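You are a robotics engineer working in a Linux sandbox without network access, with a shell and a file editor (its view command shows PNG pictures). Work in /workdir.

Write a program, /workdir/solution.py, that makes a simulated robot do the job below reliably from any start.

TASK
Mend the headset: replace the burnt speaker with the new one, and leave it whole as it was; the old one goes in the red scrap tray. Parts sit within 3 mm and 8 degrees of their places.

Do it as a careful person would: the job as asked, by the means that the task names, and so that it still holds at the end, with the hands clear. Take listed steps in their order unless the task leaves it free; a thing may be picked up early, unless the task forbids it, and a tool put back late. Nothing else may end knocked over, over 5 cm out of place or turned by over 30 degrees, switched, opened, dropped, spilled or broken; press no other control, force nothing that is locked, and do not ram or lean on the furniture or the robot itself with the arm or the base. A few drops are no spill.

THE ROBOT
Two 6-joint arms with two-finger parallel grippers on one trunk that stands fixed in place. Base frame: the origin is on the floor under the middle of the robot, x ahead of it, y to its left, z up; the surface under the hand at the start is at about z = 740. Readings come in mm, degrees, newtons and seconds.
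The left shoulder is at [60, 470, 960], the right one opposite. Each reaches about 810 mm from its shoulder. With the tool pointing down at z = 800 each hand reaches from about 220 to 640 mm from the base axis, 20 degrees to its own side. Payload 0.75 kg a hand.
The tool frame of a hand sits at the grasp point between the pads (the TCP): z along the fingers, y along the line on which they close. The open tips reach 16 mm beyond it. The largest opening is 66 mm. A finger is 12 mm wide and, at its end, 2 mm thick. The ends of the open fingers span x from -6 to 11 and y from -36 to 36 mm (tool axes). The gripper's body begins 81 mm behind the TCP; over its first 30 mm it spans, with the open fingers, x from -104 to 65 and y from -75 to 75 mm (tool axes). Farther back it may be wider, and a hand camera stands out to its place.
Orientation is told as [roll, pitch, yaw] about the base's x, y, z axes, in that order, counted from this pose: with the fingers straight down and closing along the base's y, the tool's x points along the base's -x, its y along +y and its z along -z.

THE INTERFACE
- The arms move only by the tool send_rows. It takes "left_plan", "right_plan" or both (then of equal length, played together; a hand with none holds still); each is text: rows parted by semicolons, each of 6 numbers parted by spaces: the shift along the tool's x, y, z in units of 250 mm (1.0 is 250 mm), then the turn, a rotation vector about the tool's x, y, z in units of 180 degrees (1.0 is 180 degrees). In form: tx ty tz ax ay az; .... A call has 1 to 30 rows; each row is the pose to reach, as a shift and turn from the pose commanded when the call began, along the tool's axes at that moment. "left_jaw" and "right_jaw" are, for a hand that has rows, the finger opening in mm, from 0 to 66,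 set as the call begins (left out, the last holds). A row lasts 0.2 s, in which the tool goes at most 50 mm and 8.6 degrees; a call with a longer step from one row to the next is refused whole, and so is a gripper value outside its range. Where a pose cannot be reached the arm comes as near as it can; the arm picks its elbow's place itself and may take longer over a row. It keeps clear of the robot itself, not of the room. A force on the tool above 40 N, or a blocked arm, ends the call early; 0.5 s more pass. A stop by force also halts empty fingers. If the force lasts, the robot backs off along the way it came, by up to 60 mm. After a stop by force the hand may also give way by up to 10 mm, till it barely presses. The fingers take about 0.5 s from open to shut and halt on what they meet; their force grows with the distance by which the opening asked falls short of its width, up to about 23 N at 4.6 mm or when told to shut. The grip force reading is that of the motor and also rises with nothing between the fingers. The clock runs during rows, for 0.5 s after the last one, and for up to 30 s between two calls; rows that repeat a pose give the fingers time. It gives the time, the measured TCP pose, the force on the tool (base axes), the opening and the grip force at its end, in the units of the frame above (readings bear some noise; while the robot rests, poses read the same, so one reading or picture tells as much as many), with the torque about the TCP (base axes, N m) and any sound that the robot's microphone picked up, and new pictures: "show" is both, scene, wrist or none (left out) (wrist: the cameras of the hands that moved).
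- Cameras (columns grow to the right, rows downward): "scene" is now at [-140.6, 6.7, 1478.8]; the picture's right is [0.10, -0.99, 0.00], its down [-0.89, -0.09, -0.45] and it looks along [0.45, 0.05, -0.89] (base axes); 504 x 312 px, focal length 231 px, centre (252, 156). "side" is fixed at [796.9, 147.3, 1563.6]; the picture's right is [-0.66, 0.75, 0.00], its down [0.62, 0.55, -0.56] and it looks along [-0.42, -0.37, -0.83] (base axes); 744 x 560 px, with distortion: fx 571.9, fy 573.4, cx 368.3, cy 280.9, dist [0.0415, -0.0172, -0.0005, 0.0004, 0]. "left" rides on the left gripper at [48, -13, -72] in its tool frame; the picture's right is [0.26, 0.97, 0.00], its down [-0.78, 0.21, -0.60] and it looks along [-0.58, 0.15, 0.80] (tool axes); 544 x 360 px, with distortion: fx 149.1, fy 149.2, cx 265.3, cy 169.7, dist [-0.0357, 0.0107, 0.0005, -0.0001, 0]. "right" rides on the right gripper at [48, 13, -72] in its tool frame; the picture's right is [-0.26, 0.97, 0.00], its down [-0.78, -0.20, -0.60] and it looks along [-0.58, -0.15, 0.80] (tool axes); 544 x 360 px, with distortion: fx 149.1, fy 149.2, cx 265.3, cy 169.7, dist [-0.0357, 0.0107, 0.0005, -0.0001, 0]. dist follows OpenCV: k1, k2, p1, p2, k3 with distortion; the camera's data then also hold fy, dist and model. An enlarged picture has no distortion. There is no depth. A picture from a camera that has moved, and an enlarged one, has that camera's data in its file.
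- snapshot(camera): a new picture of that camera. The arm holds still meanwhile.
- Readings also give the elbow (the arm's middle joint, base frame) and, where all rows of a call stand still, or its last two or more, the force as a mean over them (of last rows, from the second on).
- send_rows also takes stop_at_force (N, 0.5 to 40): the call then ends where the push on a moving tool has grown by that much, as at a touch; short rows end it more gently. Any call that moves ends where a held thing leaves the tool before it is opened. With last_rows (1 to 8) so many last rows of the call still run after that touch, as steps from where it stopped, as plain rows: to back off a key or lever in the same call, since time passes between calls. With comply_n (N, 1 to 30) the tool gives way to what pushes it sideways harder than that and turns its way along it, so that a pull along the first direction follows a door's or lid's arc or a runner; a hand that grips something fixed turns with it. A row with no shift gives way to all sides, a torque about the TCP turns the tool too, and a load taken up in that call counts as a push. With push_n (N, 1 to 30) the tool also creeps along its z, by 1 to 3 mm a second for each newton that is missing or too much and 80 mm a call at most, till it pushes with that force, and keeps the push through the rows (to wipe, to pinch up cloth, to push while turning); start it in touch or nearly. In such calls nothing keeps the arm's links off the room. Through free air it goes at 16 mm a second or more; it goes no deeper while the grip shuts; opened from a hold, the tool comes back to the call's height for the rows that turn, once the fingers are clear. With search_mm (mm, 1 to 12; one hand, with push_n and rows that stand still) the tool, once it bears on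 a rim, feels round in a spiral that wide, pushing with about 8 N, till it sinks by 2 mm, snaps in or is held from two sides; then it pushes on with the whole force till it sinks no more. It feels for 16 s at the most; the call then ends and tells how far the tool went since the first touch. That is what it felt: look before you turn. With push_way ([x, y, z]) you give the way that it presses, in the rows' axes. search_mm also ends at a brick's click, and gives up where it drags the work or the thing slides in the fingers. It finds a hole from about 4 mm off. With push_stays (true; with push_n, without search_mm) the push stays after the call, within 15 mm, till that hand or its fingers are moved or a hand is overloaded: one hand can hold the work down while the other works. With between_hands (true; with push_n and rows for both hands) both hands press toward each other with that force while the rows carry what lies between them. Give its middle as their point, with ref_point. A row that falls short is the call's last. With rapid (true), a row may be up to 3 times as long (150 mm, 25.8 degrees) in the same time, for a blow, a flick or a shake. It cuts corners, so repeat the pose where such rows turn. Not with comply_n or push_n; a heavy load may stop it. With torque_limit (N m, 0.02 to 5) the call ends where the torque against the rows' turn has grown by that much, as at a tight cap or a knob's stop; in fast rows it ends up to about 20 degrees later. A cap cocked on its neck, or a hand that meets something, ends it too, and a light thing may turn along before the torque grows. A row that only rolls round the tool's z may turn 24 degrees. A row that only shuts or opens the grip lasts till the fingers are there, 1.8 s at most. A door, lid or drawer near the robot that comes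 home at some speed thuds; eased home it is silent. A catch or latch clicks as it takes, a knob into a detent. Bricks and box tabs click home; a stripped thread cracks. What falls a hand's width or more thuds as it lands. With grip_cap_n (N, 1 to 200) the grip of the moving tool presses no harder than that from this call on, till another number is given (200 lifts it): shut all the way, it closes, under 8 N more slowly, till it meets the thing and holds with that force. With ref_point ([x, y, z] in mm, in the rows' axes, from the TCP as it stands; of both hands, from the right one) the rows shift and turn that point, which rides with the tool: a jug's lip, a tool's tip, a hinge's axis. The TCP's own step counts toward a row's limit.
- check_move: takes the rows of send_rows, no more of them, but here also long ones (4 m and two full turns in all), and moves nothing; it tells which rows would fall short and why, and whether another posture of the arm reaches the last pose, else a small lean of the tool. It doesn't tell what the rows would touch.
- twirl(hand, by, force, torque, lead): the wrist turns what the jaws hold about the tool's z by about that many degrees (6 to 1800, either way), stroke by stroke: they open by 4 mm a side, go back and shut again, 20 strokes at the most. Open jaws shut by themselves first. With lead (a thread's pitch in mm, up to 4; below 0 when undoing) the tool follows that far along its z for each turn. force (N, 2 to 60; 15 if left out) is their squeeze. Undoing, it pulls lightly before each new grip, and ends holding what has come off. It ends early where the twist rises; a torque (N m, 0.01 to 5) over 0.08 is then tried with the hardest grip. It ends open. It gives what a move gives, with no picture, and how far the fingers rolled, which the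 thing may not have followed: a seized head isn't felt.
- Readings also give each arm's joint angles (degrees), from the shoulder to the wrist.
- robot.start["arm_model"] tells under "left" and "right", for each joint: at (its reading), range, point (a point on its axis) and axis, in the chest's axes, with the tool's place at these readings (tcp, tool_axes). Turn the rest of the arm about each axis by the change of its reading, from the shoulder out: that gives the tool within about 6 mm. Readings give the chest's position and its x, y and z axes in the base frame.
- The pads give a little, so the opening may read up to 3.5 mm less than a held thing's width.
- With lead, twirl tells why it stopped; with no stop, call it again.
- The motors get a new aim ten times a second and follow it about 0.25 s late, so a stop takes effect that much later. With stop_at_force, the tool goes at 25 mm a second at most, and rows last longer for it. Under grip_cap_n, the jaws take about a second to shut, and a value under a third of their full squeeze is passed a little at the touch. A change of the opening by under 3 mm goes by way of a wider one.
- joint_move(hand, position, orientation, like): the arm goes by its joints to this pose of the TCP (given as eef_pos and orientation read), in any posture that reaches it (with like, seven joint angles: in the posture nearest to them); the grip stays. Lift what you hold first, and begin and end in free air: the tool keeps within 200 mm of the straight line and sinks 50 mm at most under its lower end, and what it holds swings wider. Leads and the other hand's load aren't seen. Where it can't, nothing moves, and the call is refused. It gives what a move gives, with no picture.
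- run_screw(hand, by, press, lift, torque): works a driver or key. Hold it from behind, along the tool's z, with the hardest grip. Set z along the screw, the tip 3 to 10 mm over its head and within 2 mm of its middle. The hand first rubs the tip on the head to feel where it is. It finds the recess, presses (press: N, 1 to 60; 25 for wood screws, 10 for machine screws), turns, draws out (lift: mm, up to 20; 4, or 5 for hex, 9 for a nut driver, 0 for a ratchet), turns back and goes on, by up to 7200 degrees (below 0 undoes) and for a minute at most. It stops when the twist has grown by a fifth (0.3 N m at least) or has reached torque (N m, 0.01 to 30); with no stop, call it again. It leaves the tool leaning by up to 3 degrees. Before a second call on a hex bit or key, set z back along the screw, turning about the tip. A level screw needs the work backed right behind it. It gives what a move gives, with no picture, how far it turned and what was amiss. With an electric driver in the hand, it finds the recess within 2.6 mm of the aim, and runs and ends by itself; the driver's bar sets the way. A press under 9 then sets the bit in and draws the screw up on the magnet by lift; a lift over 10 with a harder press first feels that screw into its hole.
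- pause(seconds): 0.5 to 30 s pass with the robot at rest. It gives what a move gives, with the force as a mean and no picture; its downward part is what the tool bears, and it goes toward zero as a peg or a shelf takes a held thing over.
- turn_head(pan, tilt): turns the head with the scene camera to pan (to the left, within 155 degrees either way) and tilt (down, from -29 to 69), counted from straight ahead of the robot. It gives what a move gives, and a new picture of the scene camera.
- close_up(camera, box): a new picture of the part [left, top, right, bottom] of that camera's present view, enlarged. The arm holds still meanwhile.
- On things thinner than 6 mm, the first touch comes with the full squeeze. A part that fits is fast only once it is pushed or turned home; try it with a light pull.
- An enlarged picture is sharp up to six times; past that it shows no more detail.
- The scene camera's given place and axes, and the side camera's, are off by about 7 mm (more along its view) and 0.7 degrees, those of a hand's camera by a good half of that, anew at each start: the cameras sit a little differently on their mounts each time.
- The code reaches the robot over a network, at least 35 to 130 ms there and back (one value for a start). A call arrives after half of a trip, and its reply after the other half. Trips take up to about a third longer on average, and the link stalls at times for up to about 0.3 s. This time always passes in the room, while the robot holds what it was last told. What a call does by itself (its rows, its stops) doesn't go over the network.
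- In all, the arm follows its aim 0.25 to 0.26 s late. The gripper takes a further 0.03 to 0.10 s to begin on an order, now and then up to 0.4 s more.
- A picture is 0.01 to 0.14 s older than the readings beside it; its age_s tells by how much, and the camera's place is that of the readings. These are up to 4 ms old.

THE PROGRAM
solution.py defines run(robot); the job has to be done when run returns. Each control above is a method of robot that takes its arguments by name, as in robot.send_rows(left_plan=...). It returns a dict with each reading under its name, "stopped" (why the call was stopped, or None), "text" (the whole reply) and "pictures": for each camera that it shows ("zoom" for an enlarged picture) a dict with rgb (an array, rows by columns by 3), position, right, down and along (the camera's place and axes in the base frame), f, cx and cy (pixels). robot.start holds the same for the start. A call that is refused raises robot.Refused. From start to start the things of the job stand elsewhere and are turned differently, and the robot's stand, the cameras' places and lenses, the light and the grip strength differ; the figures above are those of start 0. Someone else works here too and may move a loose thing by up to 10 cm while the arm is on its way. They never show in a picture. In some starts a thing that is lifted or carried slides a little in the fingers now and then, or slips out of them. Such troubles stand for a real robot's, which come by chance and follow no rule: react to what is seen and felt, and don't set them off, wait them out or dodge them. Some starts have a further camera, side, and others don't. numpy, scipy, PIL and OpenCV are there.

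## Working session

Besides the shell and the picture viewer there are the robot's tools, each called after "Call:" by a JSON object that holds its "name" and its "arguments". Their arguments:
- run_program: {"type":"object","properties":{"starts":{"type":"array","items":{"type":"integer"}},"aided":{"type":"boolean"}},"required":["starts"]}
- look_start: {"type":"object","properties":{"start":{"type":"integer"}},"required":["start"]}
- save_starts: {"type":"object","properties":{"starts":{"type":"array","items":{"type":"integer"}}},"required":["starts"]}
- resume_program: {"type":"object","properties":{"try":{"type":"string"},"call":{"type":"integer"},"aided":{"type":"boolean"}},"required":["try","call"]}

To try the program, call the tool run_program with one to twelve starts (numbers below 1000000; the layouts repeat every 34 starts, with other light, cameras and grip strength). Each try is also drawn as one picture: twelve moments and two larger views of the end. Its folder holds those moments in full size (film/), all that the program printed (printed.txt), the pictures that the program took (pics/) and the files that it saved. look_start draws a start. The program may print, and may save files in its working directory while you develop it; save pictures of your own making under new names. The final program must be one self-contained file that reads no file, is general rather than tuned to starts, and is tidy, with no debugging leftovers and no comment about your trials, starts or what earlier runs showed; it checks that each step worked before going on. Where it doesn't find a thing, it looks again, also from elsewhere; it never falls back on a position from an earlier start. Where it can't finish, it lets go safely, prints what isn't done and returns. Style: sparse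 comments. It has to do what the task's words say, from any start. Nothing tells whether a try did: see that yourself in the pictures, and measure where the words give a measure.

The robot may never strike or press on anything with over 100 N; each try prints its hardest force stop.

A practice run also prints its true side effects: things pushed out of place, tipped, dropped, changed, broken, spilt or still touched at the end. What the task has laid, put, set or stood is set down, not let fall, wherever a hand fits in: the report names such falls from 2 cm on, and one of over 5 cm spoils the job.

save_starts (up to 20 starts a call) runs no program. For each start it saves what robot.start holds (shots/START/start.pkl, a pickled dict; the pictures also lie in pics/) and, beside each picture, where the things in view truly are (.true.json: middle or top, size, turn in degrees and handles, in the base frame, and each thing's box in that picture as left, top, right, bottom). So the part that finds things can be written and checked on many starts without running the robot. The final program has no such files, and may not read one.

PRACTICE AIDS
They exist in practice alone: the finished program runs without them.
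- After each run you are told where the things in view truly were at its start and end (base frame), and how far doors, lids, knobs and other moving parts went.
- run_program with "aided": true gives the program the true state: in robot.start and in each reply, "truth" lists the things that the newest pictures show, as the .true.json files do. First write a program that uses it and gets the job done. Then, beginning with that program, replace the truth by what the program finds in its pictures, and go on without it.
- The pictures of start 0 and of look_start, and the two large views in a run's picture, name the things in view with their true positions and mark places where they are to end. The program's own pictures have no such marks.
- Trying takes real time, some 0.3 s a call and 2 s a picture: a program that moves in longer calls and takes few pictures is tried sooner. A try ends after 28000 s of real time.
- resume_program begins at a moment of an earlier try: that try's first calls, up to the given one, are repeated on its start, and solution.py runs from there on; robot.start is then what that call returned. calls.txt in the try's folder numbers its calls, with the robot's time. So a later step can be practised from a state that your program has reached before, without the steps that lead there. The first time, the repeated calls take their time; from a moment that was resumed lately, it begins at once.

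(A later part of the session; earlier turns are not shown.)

```bash
cd /workdir && cat src/c_hand.py
```

```text
# ---------------------------------------------------------------- the arms

JOINTS = [0, 1, 3, 4, 5, 6]
SAG = vec(0, 1.27, .43, 0, .04, .03)
PLAY = vec(.12, .93, .38, .12, .17, .1)
STILL = vec(.04, .05, .1, .12, .12, .15)
STIFFNESS = vec(43, 265, 227, 78, 37, 10.4)
TIP = vec(4.2, 0, 16)
WRIST = 216.
FINGER = [np.array(hull, float) for hull in (
    [(4.9, 0, 0), (-4.9, 0, 0), (4.9, 2, 0), (-4.9, 2, 0), (15, 26, -53), (16, 5, -54), (-25, 5, -56), (-24, 26, -54)],
    [(15, 6, -52), (15, 24, -53), (21, 5, -61), (23, 27, -61), (23, 6, -68), (23, 27, -70), (-28, 5, -59),
     (-23, 14, -103)],
    [(17, 11, -73), (17, 23, -65), (-23, 11, -72), (24, 5, -93), (7, 39, -93), (-25, 4, -96), (-25, 4, -59)])]


def on_finger(points, side, gap):
    return np.array(points, float) * (1, side, 1) + (0, side * gap / 2, 0)


def finger_edges(gap, camera_y):
    parts = []
    for s in (-1, 1):
        a, b, c, d, e = on_finger([(5.31, 2.91, -2), (8.94, 10.7, -20), (4.88, 0, 0), (-4.85, 0, 0), (-12, 1.9, -20)],
                                  s, gap)
        parts.append(segment(a, b, (1, s, .3), 20))
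        if gap / 2 - s * camera_y > 8:
            parts += [segment(c, d, (0, -s, 0), 12)[2:-2], segment(d, e, (0, -s, 0), 20)[2:]]
    return np.concatenate(parts)


class Hand:
    """An arm with soft, sticky joints. Its poses are those of the point between the fingertips."""

    def __init__(self, robot, side):
        self.robot, self.side = robot, side
        start = robot.start
        model = start['arm_model'][side]
        self.zero = np.array(model['at'])[JOINTS]
        self.points = np.array(model['point'])[JOINTS] + start['chest position']
        self.axes = unit(np.array(model['axis'])[JOINTS])
        self.limits = np.array(model['range'])[JOINTS]
        self.tcp = np.array(model['tcp']) + start['chest position'], orthonormal(np.transpose(model['tool_axes']))
        self.board = HERE
        self.error = np.zeros(9)
        self.cov = np.diag(vec(1.5, 1.5, 2.5, 2.5, 3, 2.5, 10, 10, 6) ** 2)
        # A joint rests at its command plus its sag, less its play in the way it last moved.
        self.sag = SAG
        self.heard, self.out, self.known = '', True, False
        self.read(start)
        p, R, _ = self.chain(self.q)
        self.lens = View(start['pictures'][side])
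        self.told = R.T @ (self.lens.p - p), R.T @ self.lens.R
        self.mount, self.gain = (self.told[0] - TIP, self.told[1]), self.lens.gain
        self.command = self.landed = self.q_seen = self.q

    def chain(self, q):
        R, t, axes, points = np.eye(3), np.zeros(3), [], []
        for axis, point, angle in zip(self.axes, self.points, q - self.zero):
            axes.append(R @ axis)
            points.append(R @ point + t)
            turn = rot(axis * angle)
            t, R = t + R @ (point - turn @ point), R @ turn
        p = R @ self.tcp[0] + t
        J = np.r_[np.radians(np.cross(axes, p - np.array(points))).T, np.transpose(axes)]
        return p, R @ self.tcp[1], J

    def read(self, reply):
        self.reply = reply
        self.gap = reply[self.side + '_finger_gap']
        self.heard += ' '.join(line for line in reply.get('text', '').split('\n') if line.startswith('heard'))
        q = np.array(reply[self.side + '_joint angles'])[JOINTS]
        R = Rotation.from_euler('xyz', reply[self.side + '_orientation'], degrees=True).as_matrix() @ DOWN
        self.sense(q, reply[self.side + '_eef_pos'], R)

    def sense(self, q, p, R):
        p0, R0, J = self.chain(q)
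        self.q = q + np.linalg.solve(J.T @ J + 1e-3 * np.eye(6), J.T @ np.r_[p - p0, rotvec(R @ R0.T)])

    def pose(self, q=None, error=None):
        error = self.error if error is None else error
        p, R, _ = self.chain((self.q if q is None else q) + error[:6])
        origin, axes = self.board
        return Pose(axes.T @ (p + R @ TIP + error[6:] - origin), axes.T @ R)

    def shoulder(self):
        origin, axes = self.board
        return axes.T @ (self.points[1] - origin)

    def solve(self, p, R):
        """The joint readings at which the fingertips are there, or None."""
        origin, axes = self.board
        R = axes @ R
        p = axes @ p + origin - self.error[6:] - R @ TIP
        for q in (self.q + self.error[:6], vec(*self.zero[:5], 0)):
            for _ in range(40):
                p0, R0, J = self.chain(q)
                miss = np.r_[p - p0, rotvec(R @ R0.T)]
                if abs(miss).max() < 1e-3:
                    q = wrap(q - self.error[:6])
                    if (q > self.limits[:, 0] + 3).all() and (q < self.limits[:, 1] - 3).all() and q[2] > 17:
                        return q
                    break
                step = np.linalg.solve(J.T @ J + 1e-4 * np.eye(6), J.T @ miss)
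                q = q + step * min(1, 15 / abs(step).max())
                q[2] = max(q[2], 13 + self.error[2])
        return None

    def drive(self, command):
        p, R, _ = self.chain(command)
        angles = Rotation.from_matrix(R @ DOWN).as_euler('xyz', degrees=True)
        try:
            reply = self.robot.joint_move(hand=self.side, position=p.tolist(), orientation=angles.tolist(),
                                          like=np.insert(command, 2, 0).tolist())
        except self.robot.Refused:
            p0, R0, _ = self.chain(self.command)
            row = np.r_[R0.T @ (p - p0) / 250, rotvec(R0.T @ R) / 180]
            count = int(max(norm(row[:3]) / .1, norm(row[3:]) / .04)) + 1
            if count > 30:
                raise Trouble('the %s arm finds no way' % self.side)
            reply = self.rows(np.outer(np.arange(1, count + 1) / count, row))
        self.read(reply)
        self.command, self.landed = self.q - self.sag if reply['stopped'] else command, self.q

    def rows(self, rows, **options):
        options[self.side + '_plan'] = '; '.join(' '.join('%.6f' % v for v in row) for row in rows)
        return self.robot.send_rows(**options)

    def grip(self, gap, force=None, rows=4):
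        options = {self.side + '_jaw': float(np.clip(gap, 0, 66))}
        if force:
            options['grip_cap_n'] = force
        self.read(self.rows(np.zeros((rows, 6)), **options))

    def go(self, p, R, force=None, straight=False):
        """Move the fingertips there, leading each joint by its lag.

        With a force (on the fingertips, upward) the joints' yield to it is made up for; without, the lag is learnt.
        A straight move first takes up the joints' play.
        """
        q = self.solve(p, R)
        if q is None:
            raise Trouble('the %s arm cannot reach %s' % (self.side, p.round()))
        start = self.q
        way = np.sign(q - start) * (abs(q - start) > STILL)
        lead = way * PLAY - self.sag
        if force:
            J = self.chain(q + self.error[:6])[2]
            lead = lead - J[2] * force * np.degrees(1) ** 2 / 1000 / STIFFNESS
        if straight and abs(start + lead - self.command)[:3].max() > .6:
            self.drive(start + lead - .2 * way * PLAY)
        self.drive(q + lead)
        if force is None and not self.reply['stopped'] and abs(q - start).max() < 8:
            self.sag = self.sag + .15 * (self.q - q).clip(-.5, .5) * (abs(self.q - start) > .2)
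        return self.pose().p - p

    def glide(self, step):
        """Shift the command but keep its turn, since a new turn jolts the fingertips by a millimetre or two."""
        command = self.command
        p, R = self.pose(command).p + step, self.chain(command)[1]
        for _ in range(4):
            _, R0, J = self.chain(command)
            miss = np.r_[self.board.R @ (p - self.pose(command).p), rotvec(R @ R0.T)]
            command = command + np.linalg.solve(J, miss)
        way = np.sign(command - self.command) * (abs(command - self.command) > 1.5 * STILL)
        slack = PLAY - way * (self.command + self.sag - self.landed)
        self.drive(command + way * slack * (slack > PLAY / 2 + .2))

    def slant(self, p, R):
        """A way up from this pose along which every joint keeps its direction, and so follows without play."""
        outward, q = unit((p - self.shoulder()) * (1, 1, 0)), self.solve(p, R)
        J = self.chain((self.q if q is None else q) + self.error[:6])[2]
        up, out = (np.linalg.solve(J, np.r_[self.board.R @ way, 0, 0, 0])[1] for way in (UP, outward))
        return UP + min(.25, .3 * abs(up / out)) * outward + .25 * np.cross(UP, outward)

    def picture(self, box=None):
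        """A picture in the frame of the fingertips."""
        if box is None:
            reply = self.robot.snapshot(camera=self.side)
        else:
            reply = self.robot.close_up(camera=self.side, box=[int(round(v)) for v in box])
        view = View(reply['pictures'][self.side]) if box is None else View(reply['pictures']['zoom'], self.gain)
        self.gain = view.gain
        R = view.R @ self.told[1].T
        self.sense(self.q, view.p - R @ self.told[0], R)
        view.p, view.R = self.mount
        for side in (-1, 1):
            for hull in FINGER:
                view.cover(on_finger(hull, side, self.gap))
        if box is None:
            view.free[int(.88 * view.size[1]):] = 0
        return view

    def calibrate(self):
        """Find the camera's place from the outline of the fingers."""
        middle = self.lens.at(*self.mount).project(vec(0, 0, -8))
        shots = []
        for gap in (18, 40, 66):
            self.grip(gap)
            shots.append((self.picture(np.r_[middle - (105, 65), middle + (105, 75)]), self.gap))
        p0, R0 = self.mount
        grid = np.stack(np.meshgrid(*[np.arange(-16, 16.1, 1.6)] * 3), -1).reshape(-1, 3)
        score = 0
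        for view, gap in shots:
            dark = cv2.GaussianBlur(-np.log(view.rgb.max(2) + 20), (0, 0), 3)
            edges = finger_edges(gap, p0[1])[::2]
            n = view.normals(edges)[1]
            uv = view.project(edges[None, :, 0] - grid[:, None])
            score = score + (sample(dark, uv - 4 * n) - sample(dark, uv + 4 * n)).clip(-1, .6).sum(1)
        x = np.r_[grid[score.argmax()], 0, 0, 0]
        for span in (8, 5, 3, 2):
            pairs = []
            for view, gap in shots:
                edges = finger_edges(gap, p0[1] + x[1])
                uv, n = view.at(p0 + x[:3], rot(x[3:]) @ R0).normals(edges)
                seen, drop = find_steps(-view.rgb.mean(2), uv, n, span)
                ok = (drop > 12) & (uv > 3).all(1) & (uv < view.size - 4).all(1)
                pairs.append((view, edges[ok, 0], seen[ok], n[ok]))

            def miss(y):
                return np.concatenate([((view.at(p0 + y[:3], rot(y[3:]) @ R0).project(P) - seen) * n).sum(1)
                                       for view, P, seen, n in pairs])
            x, _ = robust_fit(miss, x, 0 * x, np.diag(vec(8, 8, 8, .35, .35, .35) ** -2), span / 4)
        self.mount = p0 + x[:3], rot(x[3:]) @ R0
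        return (abs(miss(x)) < .6).sum() > 150

    def in_board(self, view, error=None):
        p, R = self.pose(error=error)
        return view.at(p + R @ self.mount[0], R @ self.mount[1])

    def look(self, blocks, load=None):
        """Take a picture and correct the hand's pose by the board in it; gives the view in the board's frame."""
        view = self.picture()
        if load is not None:
            view.cover(load)
        way = abs(self.q - self.q_seen)
        drift = np.r_[.05 + .1 * np.minimum(way, 1) + .008 * way, [.15 + .02 * way[:3].max()] * 3]
        self.cov, self.q_seen = self.cov + np.diag(drift ** 2), self.q.copy()

        def place(x):
            return self.in_board(view, x)

        def share(x, H, agree):
            return agree / max(sum(map(len, board_edges(place(x), blocks))), 50 if self.known else 170)
        found = fit_board(place, blocks, self.error, self.error, np.linalg.inv(self.cov), (7, 4, 2.5, 2))
        if share(*found) < .65 or not self.known:
            wide = self.cov + np.diag(vec(.3, .3, .5, .5, .5, .5, 1, 1, 1) ** 2)
            other = search_board(place, blocks, self.error, wide)
            if other[2] > found[2] + 5:
                found = other
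        self.agree = share(*found)
        if self.agree > (.45 if self.known else .6):
            self.error, self.cov, self.known = found[0], np.linalg.inv(found[1]), True
        return place(self.error)

    def zoom(self, P):
        """An enlarged picture of these points, in the board's frame."""
        return self.in_board(self.picture(self.in_board(self.lens).box(P)))
```

```bash
cd /workdir && cat src/d_parts.py src/e_plan.py
```

```text
# ---------------------------------------------------------------- the look of the parts

ANY, DARK, RED, ORANGE, BLUE = (0, 0, 0), (0, 0, -1), (1, -1, 0), (1, 0, -1), (0, -2, 2)
SPOKES = circle(0, 1, 72)[:, 0]
CORNERS = 23. * np.array([(1, 1, 0), (-1, 1, 0), (-1, -1, 0), (1, -1, 0)])
RACK_HOLES = np.outer((-60, -20, 20, 60), (0, 1, 0))
GRILLE = np.array([n * heading(90 + 360 * k / n) for n in (6, 12, 18) for k in range(n)])
PIN_GRIP = 6.
Solid = collections.namedtuple('Solid', 'profile tint hollow middle', defaults=(ANY, False, np.zeros(3)))
Lines = collections.namedtuple('Lines', 'edges tint', defaults=(ANY,))
Circles = collections.namedtuple('Circles', 'radius z middles tint', defaults=(np.zeros((1, 3)), ANY))

# A shape lists turned solids (corners r, z about the part's middle) and circles on them, the upper ones first.
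ARC = SPOKES[:19:2, :2]
CUSHION = np.r_[(ARC ** .64 * (8.15, 14) + (35.85, -1))[2:], ARC ** .72 * (-8.15, 13) + (35.85, 0), [(43.8, 4)]]
PAD = [Solid(CUSHION, ANY, True),
       Solid(np.concatenate([CUSHION] + [ARC ** .5 * (s, -12.5) + (35.85, -.5) for s in (-8.15, 8.15)]), ANY, True)]
PAD_ON_CUP = [Solid(np.r_[CUSHION, [(27.5, .5)]], ANY, True)]
SCREEN = [Solid([(27.5, 3.5), (27.5, -3.3)], RED)]
GASKET = [Solid([(23, 3.5), (22.9, -3.6), (16.5, 2.5), (16.5, 3.4)], ORANGE, True)]
SPEAKER = [Circles(7.55, 6.6), Circles(17.4, 7), Solid([(18.2, 6.55), (20, 5.3), (19.9, -.9)])]
PIN, HELD_PIN = ([Circles(3.82, z + 9.4), Solid([(3.85, z + 9.4), (4.45, z + 8.6), (4.42, z + .5)]),
                  Solid([(1.95, z + .5), (1.9, z - 7.9), (1, z - 9.35)])] for z in (0, -PIN_GRIP))
PLATE = [Circles(1.33, 6, GRILLE), Solid([(25.25, 5.75), (25.5, -3.4)]), Circles(3, -3.45, CORNERS),
         Solid([(39.05, -3.75), (39.05, -5.6)], BLUE)]
RACK_TOP = [Circles(3.15, 0, RACK_HOLES), Circles(2.35, -1.2, RACK_HOLES, DARK),
            Lines(rectangle((0, 0, 0), (22, 142), 0, (100, 12)))]
CUP = [Circles(2.25, -.3, CORNERS), Circles(27.6, -.1), Circles(41.1, .1), Solid([(41.1, 0), (42.8, -6.5)], DARK)]


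def pin_heads(middles):
    return [Circles(3.82, 9.4, middles)] + [PIN[1]._replace(middle=p) for p in middles]


def silhouette(solid, view):
    """The outline of a solid, seen in its own frame; it is then covered in the view."""
    profile, view = np.array(solid.profile, float), view.at(view.p - solid.middle, view.R)
    sight = profile @ (1, 1j) - (SPOKES @ view.p + 1j * view.p[2])[:, None]
    angle = np.angle(sight / sight.mean(1, keepdims=True)) * np.sign(view.p[2] - profile[:, 1].mean())
    edges, outlines = [], []
    for sign, corner in ((1, angle.argmax(1)), (-1, angle.argmin(1)))[:1 + solid.hollow]:
        line = (SPOKES * profile[corner, :1] + UP * profile[corner, 1:])[np.arange(-1, len(SPOKES))]
        uv = view.project(line)
        way = np.r_[0, np.linalg.norm(np.diff(uv, axis=0), axis=1).cumsum()]
        count = int(np.clip(way[-1] / 5, 12, 80))
        at = (np.arange(count) + .5) * way[-1] / count
        P, ahead = (np.transpose([np.interp(at + d, way, c) for c in line.T]) for d in (0, .01))
        edge = np.stack([P + solid.middle, unit(ahead - P), sign * unit(P * (1, 1, 0))], 1)
        edges.append(edge[view.shows(view.project(P))])
        outlines.append(uv.round().astype(np.int32))
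    cv2.fillPoly(view.free, outlines, 0)
    cv2.polylines(view.free, outlines, True, 0, 2)
    return np.concatenate(edges)


def trace(shape, view, pose, front=()):
    """The edges of a part that the parts in front leave in view (in its own frame), and their tints."""
    free = view.free.copy()
    for pieces, at in list(front) + [(shape, pose)]:
        found, local = [], view.within(at)
        local.free = free
        for piece in pieces:
            if isinstance(piece, Solid):
                edges = silhouette(piece, local)
            elif isinstance(piece, Lines):
                edges = piece.edges[local.shows(local.project(piece.edges[:, 0]))]
            else:
                count = int(np.clip(piece.radius * view.scale(at.p) * 1.2, 6, 72))
                edges = np.tile(circle(UP * piece.z, piece.radius, count), (len(piece.middles), 1, 1))
                edges[:, 0] += np.repeat(piece.middles, count, 0)
                edges = edges[local.shows(local.project(edges[:, 0]))]
            found.append((edges, np.tile(vec(*piece.tint), (len(edges), 1))))
    return [np.concatenate(part) for part in zip(*found)]


def moved(pose, x):
    return Pose(pose.p + x[:3], rot(x[3:]) @ pose.R)


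def scan(shape, view, pose, steps, grain, front=()):
    """How well the picture matches the part after each of these small moves."""
    edges, tints = trace(shape, view, pose, front)
    if len(edges) < 10:
        return np.zeros(len(steps))
    keep = np.linspace(0, len(edges) - 1, min(len(edges), 120)).astype(int)
    n = view.within(pose).normals(edges[keep])[1]
    uv, J = jacobian(lambda x: view.within(moved(pose, x)).project(edges[keep, 0]), np.zeros(6))
    uv = uv + np.moveaxis(J @ steps.T, -1, 0)
    blur = max(.7, .4 * grain * view.scale(pose.p))
    image = view.tones(round(blur * 2) / 2)
    drop = contrast(sample(image, uv - 1.3 * blur * n) - sample(image, uv + 1.3 * blur * n), tints[keep])
    return (np.tanh(drop / .25) * view.shows(uv)).sum(1) / max(len(keep), 30)


def settle(shape, view, pose, doubt, x, front=()):
    """Fit a part to the picture from the move x on; gives its pose and the share of its edges that were found."""
    info, scale = np.diag(doubt ** -2), view.scale(pose.p)
    for span in np.maximum(vec(1.6, 1, .6, .4) * scale, 1.5):
        edges, tints = trace(shape, view, moved(pose, x), front)
        if len(edges) < 15:
            return pose, 0.
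        uv, n = view.within(moved(pose, x)).normals(edges)
        seen, drop = find_steps(view.tones(0), uv, n, span, max(1, span / 6), tints)
        ok = (drop > .06) & view.shows(seen)
        if ok.sum() < 8:
            return pose, 0.

        def miss(y):
            return ((view.within(moved(pose, y)).project(edges[ok, 0]) - seen[ok]) * n[ok]).sum(1)
        x, _ = robust_fit(miss, x, 0 * x, info, span / 3, max(.5, span / 5) * np.sqrt(ok.sum() / 20), 3)
    return moved(pose, x), (abs(miss(x)) < max(.8, .25 * scale)).sum() / len(edges)


def grid(reach, grain):
    axes = [np.linspace(-r, r, 2 * int(round(r / g)) + 1) * (r > g / 2) for r, g in zip(reach, grain)]
    return np.stack(np.meshgrid(*axes), -1).reshape(-1, len(reach))


def peaks(steps, score, count, apart):
    for _ in range(count):
        best = steps[score.argmax()]
        yield best
        score = np.where(np.linalg.norm(steps - best, axis=1) < apart, -1, score)


def fit(shape, view, pose, doubt, front=(), grain=None):
    """Like settle, from a guess that is off by up to twice the doubt (mm and degrees)."""
    doubt = vec(*doubt)
    side = max(1., doubt[:2].max() / 3)
    steps = grid(2 * doubt, grain or (side, side, 4, 90, 90, 4))
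    score = scan(shape, view, pose, steps, side, front) - .005 * ((steps / doubt) ** 2).sum(1)
    fits = []
    for x in peaks(steps, score, 3, 2.5 * side):
        fits.append(settle(shape, view, pose, doubt, x, front))
        if fits[-1][1] > .85:
            break
    return max(fits, key=lambda result: result[1])


def ground(P):
    return np.where((abs(P[..., :2] - BOARD_MIDDLE[:2]) < BOARD_SIZE / 2).all(-1), BOARD_Z, TABLE_Z)


def resting(P, height):
    """The ways in which a part may lie there: flat, or tipped over the board's edge."""
    yield Pose(vec(P[0], P[1], ground(P) + height / 2), np.eye(3))
    out = abs(P[:2] - BOARD_MIDDLE[:2]) - BOARD_SIZE / 2
    if -20 < out.max() < 35:
        k = out.argmax()
        axis = np.cross(UP, np.eye(3)[k] * np.sign(P[k] - BOARD_MIDDLE[k]))
        for tilt in (18, 38):
            yield Pose(vec(P[0], P[1], TABLE_Z + height / 2 + tilt / 6), rot(axis * tilt))


def search(shape, view, poses):
    """Where the picture may show the part, within 20 mm of these poses, with the share of its edges found there."""
    steps, found = grid((20, 20, 0, 0, 0, 0), (2.5,) * 6), []
    for pose in poses:
        if view.shows(view.project(pose.p)) and view.scale(pose.p) > .45:
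            score = scan(shape, view, pose, steps, 2.5)
            found.append((score.max(), moved(pose, steps[score.argmax()])))
    found.sort(key=lambda result: -result[0])
    return [fit(shape, view, pose, (2.5, 2.5, 3, 8, 8, .1)) for _, pose in found[:14]]


def find_tray(view, middle, half):
    """The middle of the tray's floor and how sure that is."""
    rgb, seen, P = overhead(view, middle, np.add(half, 50), BOARD_Z + 9, .5)
    votes = np.where(rgb[..., 0] > 1.7 * rgb[..., 1:].max(-1) + 25, 1, -1) * seen.astype(np.float32)
    offsets, best = grid((66, 66), (2, 2)), (0, None)
    for yaw in range(0, 90, 10):
        square = abs(offsets @ rot([0, 0, yaw])[:2, :2]).max(1).reshape(67, 67)
        kernel = ((square < 44) * 1. - ((square > 48) & (square < 58))).astype(np.float32)
        score = cv2.filter2D(votes, -1, kernel / abs(kernel).sum(), borderType=cv2.BORDER_CONSTANT)
        if score.max() > best[0]:
            best = score.max(), P.reshape(-1, 3)[score.argmax()]
    if best[0] < .4:
        return None, 0
    floor = ground(best[1]) + 4
    return view.on_plane(view.project(best[1]), floor + 5)[0] - 5 * UP, best[0]


# ---------------------------------------------------------------- choosing a grip

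class Part:
    """A part of the headset. Its pose is that of its middle, which seat counts from the cup's face.

    It goes in by depth. The fingers open to opening, and take it with their tips hold over its middle.
    """

    def __init__(self, name, shape, radius, height, seat, depth, width, opening, hold, snaps=False, spins=False, tone=0):
        self.name, self.shape, self.radius, self.height, self.seat, self.depth = name, shape, radius, height, seat, depth
        self.width, self.opening, self.hold = width, opening, hold
        self.snaps, self.spins, self.tone = snaps, spins, tone
        self.pose, self.where = Pose(UP * CUP_Z + seat, np.eye(3)), 'cup'

    def rim(self, pose=None, margin=0):
        p, R = pose or self.pose
        return np.concatenate([SPOKES[::6] * (self.radius + margin) + UP * s * self.height / 2
                               for s in (-1, 1)]) @ R.T + p

    def block(self):
        return [*self.pose.p[:2], self.radius, self.rim()[:, 2].max()]


CUP_Z = 767.
YAWS = np.arange(0, 360, 10)
LEANS = np.arange(-24, 37, 4)
Grip = collections.namedtuple('Grip', 'cost hand held turn')


def hand_points(gap):
    points = [(65, y, -88) for y in (-30, 0, 30)] + [(-104, y, -97) for y in (-40, 0, 40)]
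    points += [(x, y, -97) for x in (-30, 30) for y in (-75, 75)]
    for d in (0, 3, 6, 9, 14, 22, 32, 44, 56):
        section = [(4.9 + .2 * d, 0), (-4.9 - .36 * d, 0), (0, 0), (4.9 + .2 * d, 2 + .44 * d),
                   (-4.9 - .36 * d, 2 + .44 * d), (0, 2 + .44 * d)]
        points += [(x, s * (gap / 2 + y), -d) for x, y in section for s in (-1, 1)]
    return np.array(points, float)


def holds(part):
    """Ways to hold a level part: the fingertips' places and turns about its middle (kind by yaw), and their costs."""
    is_pin = part.shape is PIN
    sides = (-36, 36) if part.shape is PAD else (0,)
    p, R, cost = [], [], []
    for lean, side, ahead in itertools.product(LEANS, sides, (-3, -1.5, 0, 1.5, 3, 4.5) if is_pin else (0,)):
        sin, cos = np.sin(np.radians(lean)), np.cos(np.radians(lean))
        off_pad = abs(ahead * cos - 3 * sin) * is_pin
        if off_pad < 3.6:
            p.append(vec(ahead, side, part.hold + 3.5 * abs(sin) * (not is_pin)))
            R.append(tool(0, lean))
            cost.append(((lean - (16 if is_pin else 4)) / 14) ** 2 + (off_pad / 1.8) ** 2)
    turns = np.array([rot([0, 0, yaw]) for yaw in YAWS])
    return np.einsum('yij,kj->kyi', turns, p), np.einsum('yij,kjl->kyil', turns, R), np.array(cost)[:, None]


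def crowding(part, p, R, blocks):
    """The cost of how near the hand comes to other things in these poses."""
    points = np.concatenate([hand_points(part.opening), hand_points(part.width)[12:40]])
    P = (p[..., None, :] + points @ np.swapaxes(R, -1, -2)).astype(np.float32)
    low = (P[..., 2] - ground(P)).min(-1)
    clear = np.full(p.shape[:-1], 9.)
    for x, y, radius, top in blocks[np.linalg.norm(blocks[:, :2] - p[0, 0, :2], axis=1) < blocks[:, 2] + 170]:
        gap = np.maximum(np.hypot(P[..., 0] - x, P[..., 1] - y) - radius, 2 * (P[..., 2] - top))
        clear = np.minimum(clear, gap.min(-1))
    return ((4 - clear).clip(0) / 1.7) ** 2 + 30 * (1 - clear).clip(0) + 30 * (.3 - low).clip(0)


def strain(hand, p, R):
    """The cost of these poses to the arm: a long reach, or a wrist turned far from straight."""
    arm = p - R[..., 2] * WRIST - hand.shoulder()
    reach = np.linalg.norm(arm, axis=-1)
    twist = np.degrees(np.arccos((unit(arm[..., :2]) * -unit(R[..., :2, 0])).sum(-1).clip(-1, 1)))
    return ((reach - 540).clip(0) / 18) ** 2 + 3 * (reach - 588).clip(0) + (twist / 90) ** 2 + (twist - 150).clip(0)


def efforts(hands, part, pose, blocks):
    """For each hand, the cost of each hold on the part in this pose."""
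    p, R, cost = holds(part)
    tilt = level(pose.R)[0]
    p, R = p @ tilt.T + pose.p, tilt @ R
    slant = np.degrees(np.arccos(-R[..., 2, 2].clip(-1, 1)))
    cost = cost / 2 + crowding(part, p, R, blocks) + ((slant - 25).clip(0) / 8) ** 2 + (8 * R[..., 2, 1]) ** 2
    return np.array([cost + strain(hand, p, R) for hand in hands])


def choose(hands, part, goal, here, there):
    """The cheapest grip that suits both ends of a carry, and the turn about the vertical between them."""
    p, R, _ = holds(part)
    yaw = level(part.pose.R)[1]
    turns = wrap(YAWS) if part.spins else [wrap(level(goal.R)[1] - yaw)]
    total = np.stack([here + np.roll(there, -int(round(turn / 10)), -1) + abs(turn) / 120 for turn in turns], -1)
    for index in np.argsort(total, axis=None)[:60]:
        h, kind, k, t = np.unravel_index(index, total.shape)
        held = inverse(compose(Pose(np.zeros(3), rot([0, 0, -yaw])), Pose(p[kind, k], R[kind, k])))
        end = Pose(goal.p, level(goal.R)[0] @ rot([0, 0, yaw + turns[t]]))
        if all(hands[h].solve(*compose(pose, inverse(held))) is not None for pose in (part.pose, end)):
            return Grip(total[h, kind, k, t], hands[h], held, turns[t])
    return Grip(np.inf, None, None, 0)
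```

```bash
cd /workdir && sed -n 1,340p src/f_job.py
```

```text
# ---------------------------------------------------------------- the job

# How far (mm and degrees) a known thing may seem off after a long move, and after a short one.
WIDE, NARROW = vec(3, 3, 3, 2, 2, 2.5), vec(.8, .8, .8, .5, .5, .6)
STAND_OFF = 20.


class Lost(Exception):
    """The part is not in the fingers, or not where it was thought to be."""


class Job:
    def __init__(self, robot):
        self.robot = robot
        self.hands = [Hand(robot, side) for side in ('left', 'right')]
        self.cup, self.rack = Pose(UP * CUP_Z, np.eye(3)), Pose(RACK, np.eye(3))
        self.pad = Part('ear pad', PAD, 44, 26, 13 * UP, 13, 16, 32, 2, snaps=True, tone=-1)
        self.screen = Part('dust screen', SCREEN, 27.5, 7, 10 * UP, 6, 55, 66, -1.8, snaps=True)
        self.pins = [Part('pin', PIN, 4.5, 19, corner + 2.5 * UP, 9.7, 9, 18, 3.7, snaps=True, spins=True)
                     for corner in CORNERS]
        self.plate = Part('plate', PLATE, 39, 12, 6 * UP, 10.5, 51, 62, 0)
        self.gasket = Part('gasket', GASKET, 23, 7, 7 * UP, 4.5, 46, 57, -1.5)
        self.old = Part('burnt speaker', SPEAKER, 20, 14, UP, 6, 40, 51, 1.2, spins=True, tone=-1)
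        self.new = Part('new speaker', SPEAKER, 20, 14, UP, 6, 40, 51, 1.2, spins=True, tone=1)
        self.new.where = 'unknown'
        self.parts = [self.pad, self.screen, *self.pins, self.plate, self.gasket, self.old, self.new]
        self.head = self.head_turn = self.tray = self.holding = self.held = None
        self.slots = {}

    # ------------------------------------------------------------ what is where

    def seat(self, part):
        return shifted(self.cup, part.seat)

    def slot(self, pin):
        return shifted(self.rack, RACK_HOLES[self.slots[pin]])

    def things(self, but=None):
        blocks = [(*self.cup.p[:2], 41.5, self.cup.p[2])]
        if self.tray is not None:
            blocks += [(*(self.tray + 50 * u)[:2], 9, self.tray[2] + 16) for u in SPOKES[::3]]
        for part in self.parts:
            if part is self.plate and part is not but:
                x, y, _, top = part.block()
                blocks += [(x, y, 25.5, top), (x, y, 39, top - 9.5)]
            elif part is not but and part.where != 'unknown':
                blocks.append(part.block())
        return np.r_[HEADSET, blocks]

    def blocks(self, but=None):
        return np.r_[self.things(but), RACK_BLOCKS]

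    def look(self, hand):
        return hand.look(self.things(self.holding), self.holding and self.holding.rim(self.held))

    def set_cup(self, pose):
        self.cup = pose
        for part in self.parts:
            if part.where == 'cup':
                part.pose = self.seat(part)

    def see_cup(self, view, doubt, front=()):
        """Measure the cup by its face, or by the plate on it."""
        front = list(front)
        for part in self.parts:
            if part.where == 'cup' and part is not self.plate:
                front.append((part.shape[:2] if part in self.pins else part.shape, part.pose))
            elif part.where == 'cup':
                pose, share = fit(PLATE, view, part.pose, doubt, front)
                pose = shifted(pose, -part.seat)
                break
        else:
            pose, share = fit(CUP, view, self.cup, doubt, front)
        if share > .5:
            self.set_cup(pose)
        return share > .5

    def see_rack(self, view, doubt, front=()):
        pins = [pin for pin in self.pins if pin.where == 'rack']
        shape = pin_heads(RACK_HOLES[[self.slots[pin] for pin in pins]]) + RACK_TOP
        pose, share = fit(shape, view, self.rack, doubt * vec(.7, 1, .7, .4, .4, .4), front)
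        if share > .5:
            self.rack = pose
            for pin in pins:
                pin.pose = self.slot(pin)
        return share > .5

    def hole_filled(self, view, pin):
        middle = self.slot(pin).p
        hole, around = (np.median(sample(view.rgb[..., 0], view.project(middle + SPOKES * r))) for r in (1, 3.9))
        return hole > .65 * around

    def rests(self, part, P):
        """The ways in which a part may lie about there: on the cup, against it or beside it."""
        away = (P - self.cup.p) * (1, 1, 0)
        top = max([other.block()[3] for other in self.parts if other.where == 'cup'] + [self.cup.p[2]])
        if norm(away) < 45:
            for sunk in (0, 8):
                yield Pose(vec(P[0], P[1], top + part.height / 2 - sunk), np.eye(3))
        if 35 < norm(away) < 45 + part.radius:
            yield Pose(vec(P[0], P[1], (top + BOARD_Z + part.height) / 2), rot(np.cross(UP, unit(away)) * 22))
        if norm(away) > 25 + part.radius:
            yield from resting(P, part.height)

    def plausible(self, part, view, pose):
        """Whether that is no other thing: it stands free, and is as light or as dark as the part."""
        others = np.array([HEADSET[1]] + [other.block() for other in self.parts if other is not part and (
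            other.where in ('loose', 'rack') or other.where == 'cup' and other.shape is part.shape)])
        free = np.linalg.norm(others[:, :2] - pose.p[:2], axis=1) > .6 * (others[:, 2] + part.radius)
        top = sample(view.rgb, view.project(SPOKES * part.radius * .72 @ pose.R.T + shifted(pose, UP * 6).p))
        return free.all() and part.tone * (np.median(top[:, 0]) - 125) >= 0

    def identify(self, part, view, near):
        """Fit a loose part whose tilt and turn are not well known."""
        yaw = level(near.R)[1]
        guesses = [near] + [Pose(p, R @ rot([0, 0, yaw])) for p, R in self.rests(part, near.p)]
        doubt = vec(4, 4, 3, 8, 8, .1)
        if part is self.plate:
            guesses = [Pose(p, R @ rot([0, 0, turn])) for turn in (0, -60, 60) for p, R in guesses]
            doubt[5] = 15
        best, good = (None, 0), .55 if part is self.pad else .75
        for guess in guesses:
            pose, share = fit(part.shape, view, guess, doubt)
            if share > best[1] and self.plausible(part, view, pose):
                best = pose, share
            if best[1] > good + .08:
                break
        if best[1] > .72 * good:
            part.pose, part.where = best[0], 'loose'
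        return best[1] > .72 * good

    def hunt(self, part, view, zoom, middle, half):
        """Search a view for the part, and check the likeliest places in enlarged pictures."""
        poses = [pose for cell in grid(half, (40, 40)) for pose in self.rests(part, np.r_[cell + middle[:2], 0])]
        found = [(pose, share) for pose, share in search(part.shape, view, poses)
                 if share > .35 and self.plausible(part, view, pose)]
        tried = []
        for pose, _ in sorted(found, key=lambda result: -result[1]):
            if len(tried) < 3 and all(norm(pose.p - p) > 15 for p in tried):
                tried.append(pose.p)
                pose = Pose(pose.p, pose.R @ rot([0, 0, level(part.pose.R)[1]]))
                if self.identify(part, zoom(part.rim(pose, 10)), pose):
                    return True
        return False

    def head_zoom(self, P):
        view = View(self.robot.close_up(camera='scene', box=self.head.box(P))['pictures']['zoom'], self.head.gain)
        return view.at(self.head.p, self.head_turn @ view.R)

    def overviews(self):
        """Pictures of the whole workplace with a way to enlarge them: from the head, then from the hands."""
        self.withdraw()
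        for y in (-200, 110):
            yield self.head_zoom(vec(-25, y, BOARD_Z) + SPOKES * (160, 200, 0)), self.head_zoom
        for hand, y in zip(self.hands[::-1] * 2, (-270, 190, -100, 30)):
            self.travel(hand, self.station(hand, vec(-20, y, 0)))
            yield self.look(hand), hand.zoom

    def locate(self, part, hand=None):
        part.where = 'unknown'
        if hand:
            view = self.look(hand)
            near = Pose(next(self.rests(part, part.pose.p)).p, rot([0, 0, level(part.pose.R)[1]]))
            if (self.identify(part, hand.zoom(part.rim(near, 20)), near)
                    or self.hunt(part, view, hand.zoom, near.p, (120, 120))):
                return
        for view, zoom in self.overviews():
            if self.hunt(part, view, zoom, vec(-30, -40, 0), (160, 360)):
                return
        raise Trouble('the %s is nowhere to be seen' % part.name)

    def locate_tray(self):
        for view, _ in self.overviews():
            tray, _ = find_tray(view, (0, -40), (200, 400))
            if tray is not None:
                self.tray = tray
                return
        raise Trouble('the scrap tray is nowhere to be seen')

    def survey(self):
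        self.withdraw()
        for pan, tilt in ((0, 60), (0, 50), (15, 55), (-15, 55), (0, 40)):
            view = View(self.robot.turn_head(pan=pan, tilt=tilt)['pictures']['scene'])
            found = find_board(view)
            if found:
                break
        else:
            raise Trouble('the board with the headset is nowhere to be seen')
        board, self.head = found
        self.head_turn = self.head.R @ view.R.T
        for hand in self.hands:
            hand.board = board
        self.locate_tray()
        self.locate(self.new)

    # ------------------------------------------------------------ moving about

    def station(self, hand, P, z=860):
        """A pose high over this place."""
        arm = (P - hand.shoulder()) * (1, 1, 0)
        return Pose((hand.shoulder() + unit(arm) * min(norm(arm), 1400 - z)) * (1, 1, 0) + z * UP, tool(bearing(arm)))

    def withdraw(self, but=None):
        for hand, side in zip(self.hands, (1, -1)):
            if hand.out and hand is not but:
                p, R = hand.pose()
                if p[2] < 850:
                    hand.go(vec(p[0], p[1], 850), R, straight=True)
                hand.go(*compose(inverse(hand.board), Pose(vec(300, side * 430, 930), tool(-15 * side))))
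                hand.out = False

    def enter(self, hand, P):
        """Bring a hand from its rest to the board, and let it learn where it is."""
        self.withdraw(but=hand)
        hand.out = True
        for x, y in ((0, 0), (-50, 0), (30, 60), (30, -60)):
            if not hand.known:
                hand.go(*self.station(hand, vec(x, y, 0), 920))
                if hand.calibrate():
                    self.look(hand)
        if not hand.known:
            raise Trouble('the %s hand does not see the board' % hand.side)
        hand.go(*self.station(hand, P))
        self.look(hand)

    def check_hold(self, hand):
        part = self.holding
        if part:
            part.pose = compose(hand.pose(), self.held)
            if hand.gap < .5 * part.width:
                raise Lost

    def travel(self, hand, pose):
        """Go there over whatever lies between, no higher than need be."""
        if not hand.out:
            self.enter(hand, pose.p)
        start, q = hand.pose(), hand.solve(*pose)
        if q is None:
            raise Trouble('the %s arm cannot reach %s' % (hand.side, pose.p.round()))
        if norm((pose.p - start.p)[:2]) > 10 or norm(rotvec(pose.R @ start.R.T)) > 12:
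            count = int(max(norm(pose.p - start.p) / 160, abs(q - hand.q).max() / 70)) + 1
            path = [hand.pose(hand.q + (q - hand.q) * t) for t in np.linspace(0, 1, 6 * count + 1)]
            points = hand_points(hand.gap)
            if self.holding:
                points = np.r_[points, self.holding.rim(self.held)]
            P = np.concatenate([points @ R.T + p * (1, 1, 0) for p, R in path])
            blocks = self.blocks(self.holding)
            near = np.linalg.norm(P[:, None, :2] - blocks[:, :2], axis=-1) < blocks[:, 2] + 10
            z = (np.where(near, blocks[:, 3], BOARD_Z + 19).max(1) - P[:, 2]).max() + 13
            if start.p[2] < z - 3:
                hand.go(vec(*start.p[:2], z), start.R, straight=True)
                self.check_hold(hand)
            for p, R in path[6::6]:
                hand.go(vec(*p[:2], max(z, pose.p[2], min(p[2], z + 25))), R)
                self.check_hold(hand)
        if norm(hand.pose().p - pose.p) > 3:
            hand.go(*pose)
            self.check_hold(hand)

    def stand_off(self, hand, pose):
        self.travel(hand, Pose(pose.p + STAND_OFF * hand.slant(*pose), pose.R))

    def close_in(self, hand, target, within, judge=lambda: None):
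        """Come down on the target from the stand-off, again and again till it is met; judge measures on the way."""
        def miss():
            (p, R), now = target(), hand.pose(hand.landed)
            lead = shifted(self.held, -UP * self.holding.height / 2).p if self.holding else 0 * UP
            return p + (R - now.R) @ lead - now.p, norm(rotvec(R @ now.R.T))
        slant, hand.heard = hand.slant(*target()), ''
        for attempt in range(4):
            step, turn = miss()
            if norm((step + STAND_OFF * slant) * (1, 1, .5)) > 2 or turn > 1:
                hand.go(target().p + STAND_OFF * slant, target().R)
            hand.go(target().p + 11 * slant, target().R)
            judge()
            if miss()[1] > 2.5 and attempt < 2:
                continue
            for height in (5, 0):
                hand.glide(miss()[0] + height * slant)
            judge()
            if norm(miss()[0][:2]) < within * (1 + attempt / 4):
                break
        self.check_hold(hand)

    def lower(self, hand, z, step=4):
        """Go on straight down to that height, or till something bears a few newtons; gives what is left to go."""
        due = hand.pose(hand.landed).p[2]
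        while hand.pose().p[2] - z > .8 and hand.pose().p[2] - due < 4 and 'snap' not in hand.heard:
            left = hand.pose().p[2] - z
            drop = max(left / np.ceil(left / step), 1.2)
            hand.glide(-drop * UP)
            due -= drop
        self.check_hold(hand)
        return hand.pose().p[2] - z

    def rise(self, hand, heights):
        p, R = hand.pose()
        for height in heights:
            hand.go(p + height * UP, R, straight=True)
            self.check_hold(hand)

    def work(self, hand, pose, way, limit):
        """Pull (way 1) or push (-1) toward the pose, ever harder, till it is reached or a catch gives."""
        force = 1.
        while force < limit:
            z = hand.pose().p[2]
            if ('pop' if way > 0 else 'snap') in hand.heard or (z - pose.p[2]) * way > -.5:
                break
            miss = hand.go(vec(*pose.p[:2], z + 1.8 * way), pose.R, force=-way * force)
            force = max(0, force - way * miss[2])
            self.check_hold(hand)
        hand.go(vec(*pose.p[:2], hand.pose().p[2]), pose.R, force=0)
        return force < limit or ('pop' if way > 0 else 'snap') in hand.heard

    # ------------------------------------------------------------ taking and putting

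    def plan(self, part, goal):
        blocks = self.blocks(part)
        return choose(self.hands, part, goal, *(efforts(self.hands, part, pose, blocks) for pose in (part.pose, goal)))

    def measure(self, hand, part, doubt=WIDE):
        """Fit the part where it should be, in a close picture."""
        if part.where == 'rack':
            view = hand.zoom(part.rim(margin=26))
            return self.see_rack(view, doubt) and self.hole_filled(view, part)
        if part.where != 'cup':
            return self.identify(part, hand.zoom(part.rim(margin=12)), part.pose)
        view = hand.zoom(part.rim(margin=26 if part in self.pins else max(48 - part.radius, 12)))
        if part is self.pad:
            pose, share = fit(PAD_ON_CUP, view, part.pose, doubt * (1, 1, 1, 1, 1, .1))
            if share > .45:
                self.set_cup(Pose(shifted(pose, -part.seat).p, self.cup.R))
            return share > .45
        seen = self.see_cup(view, doubt)
        if part is self.plate:
            return seen
        if part in self.pins:
            pose, share = fit(PIN[1:2], view, part.pose, (.6, .6, .4, 1, 1, .1))
```

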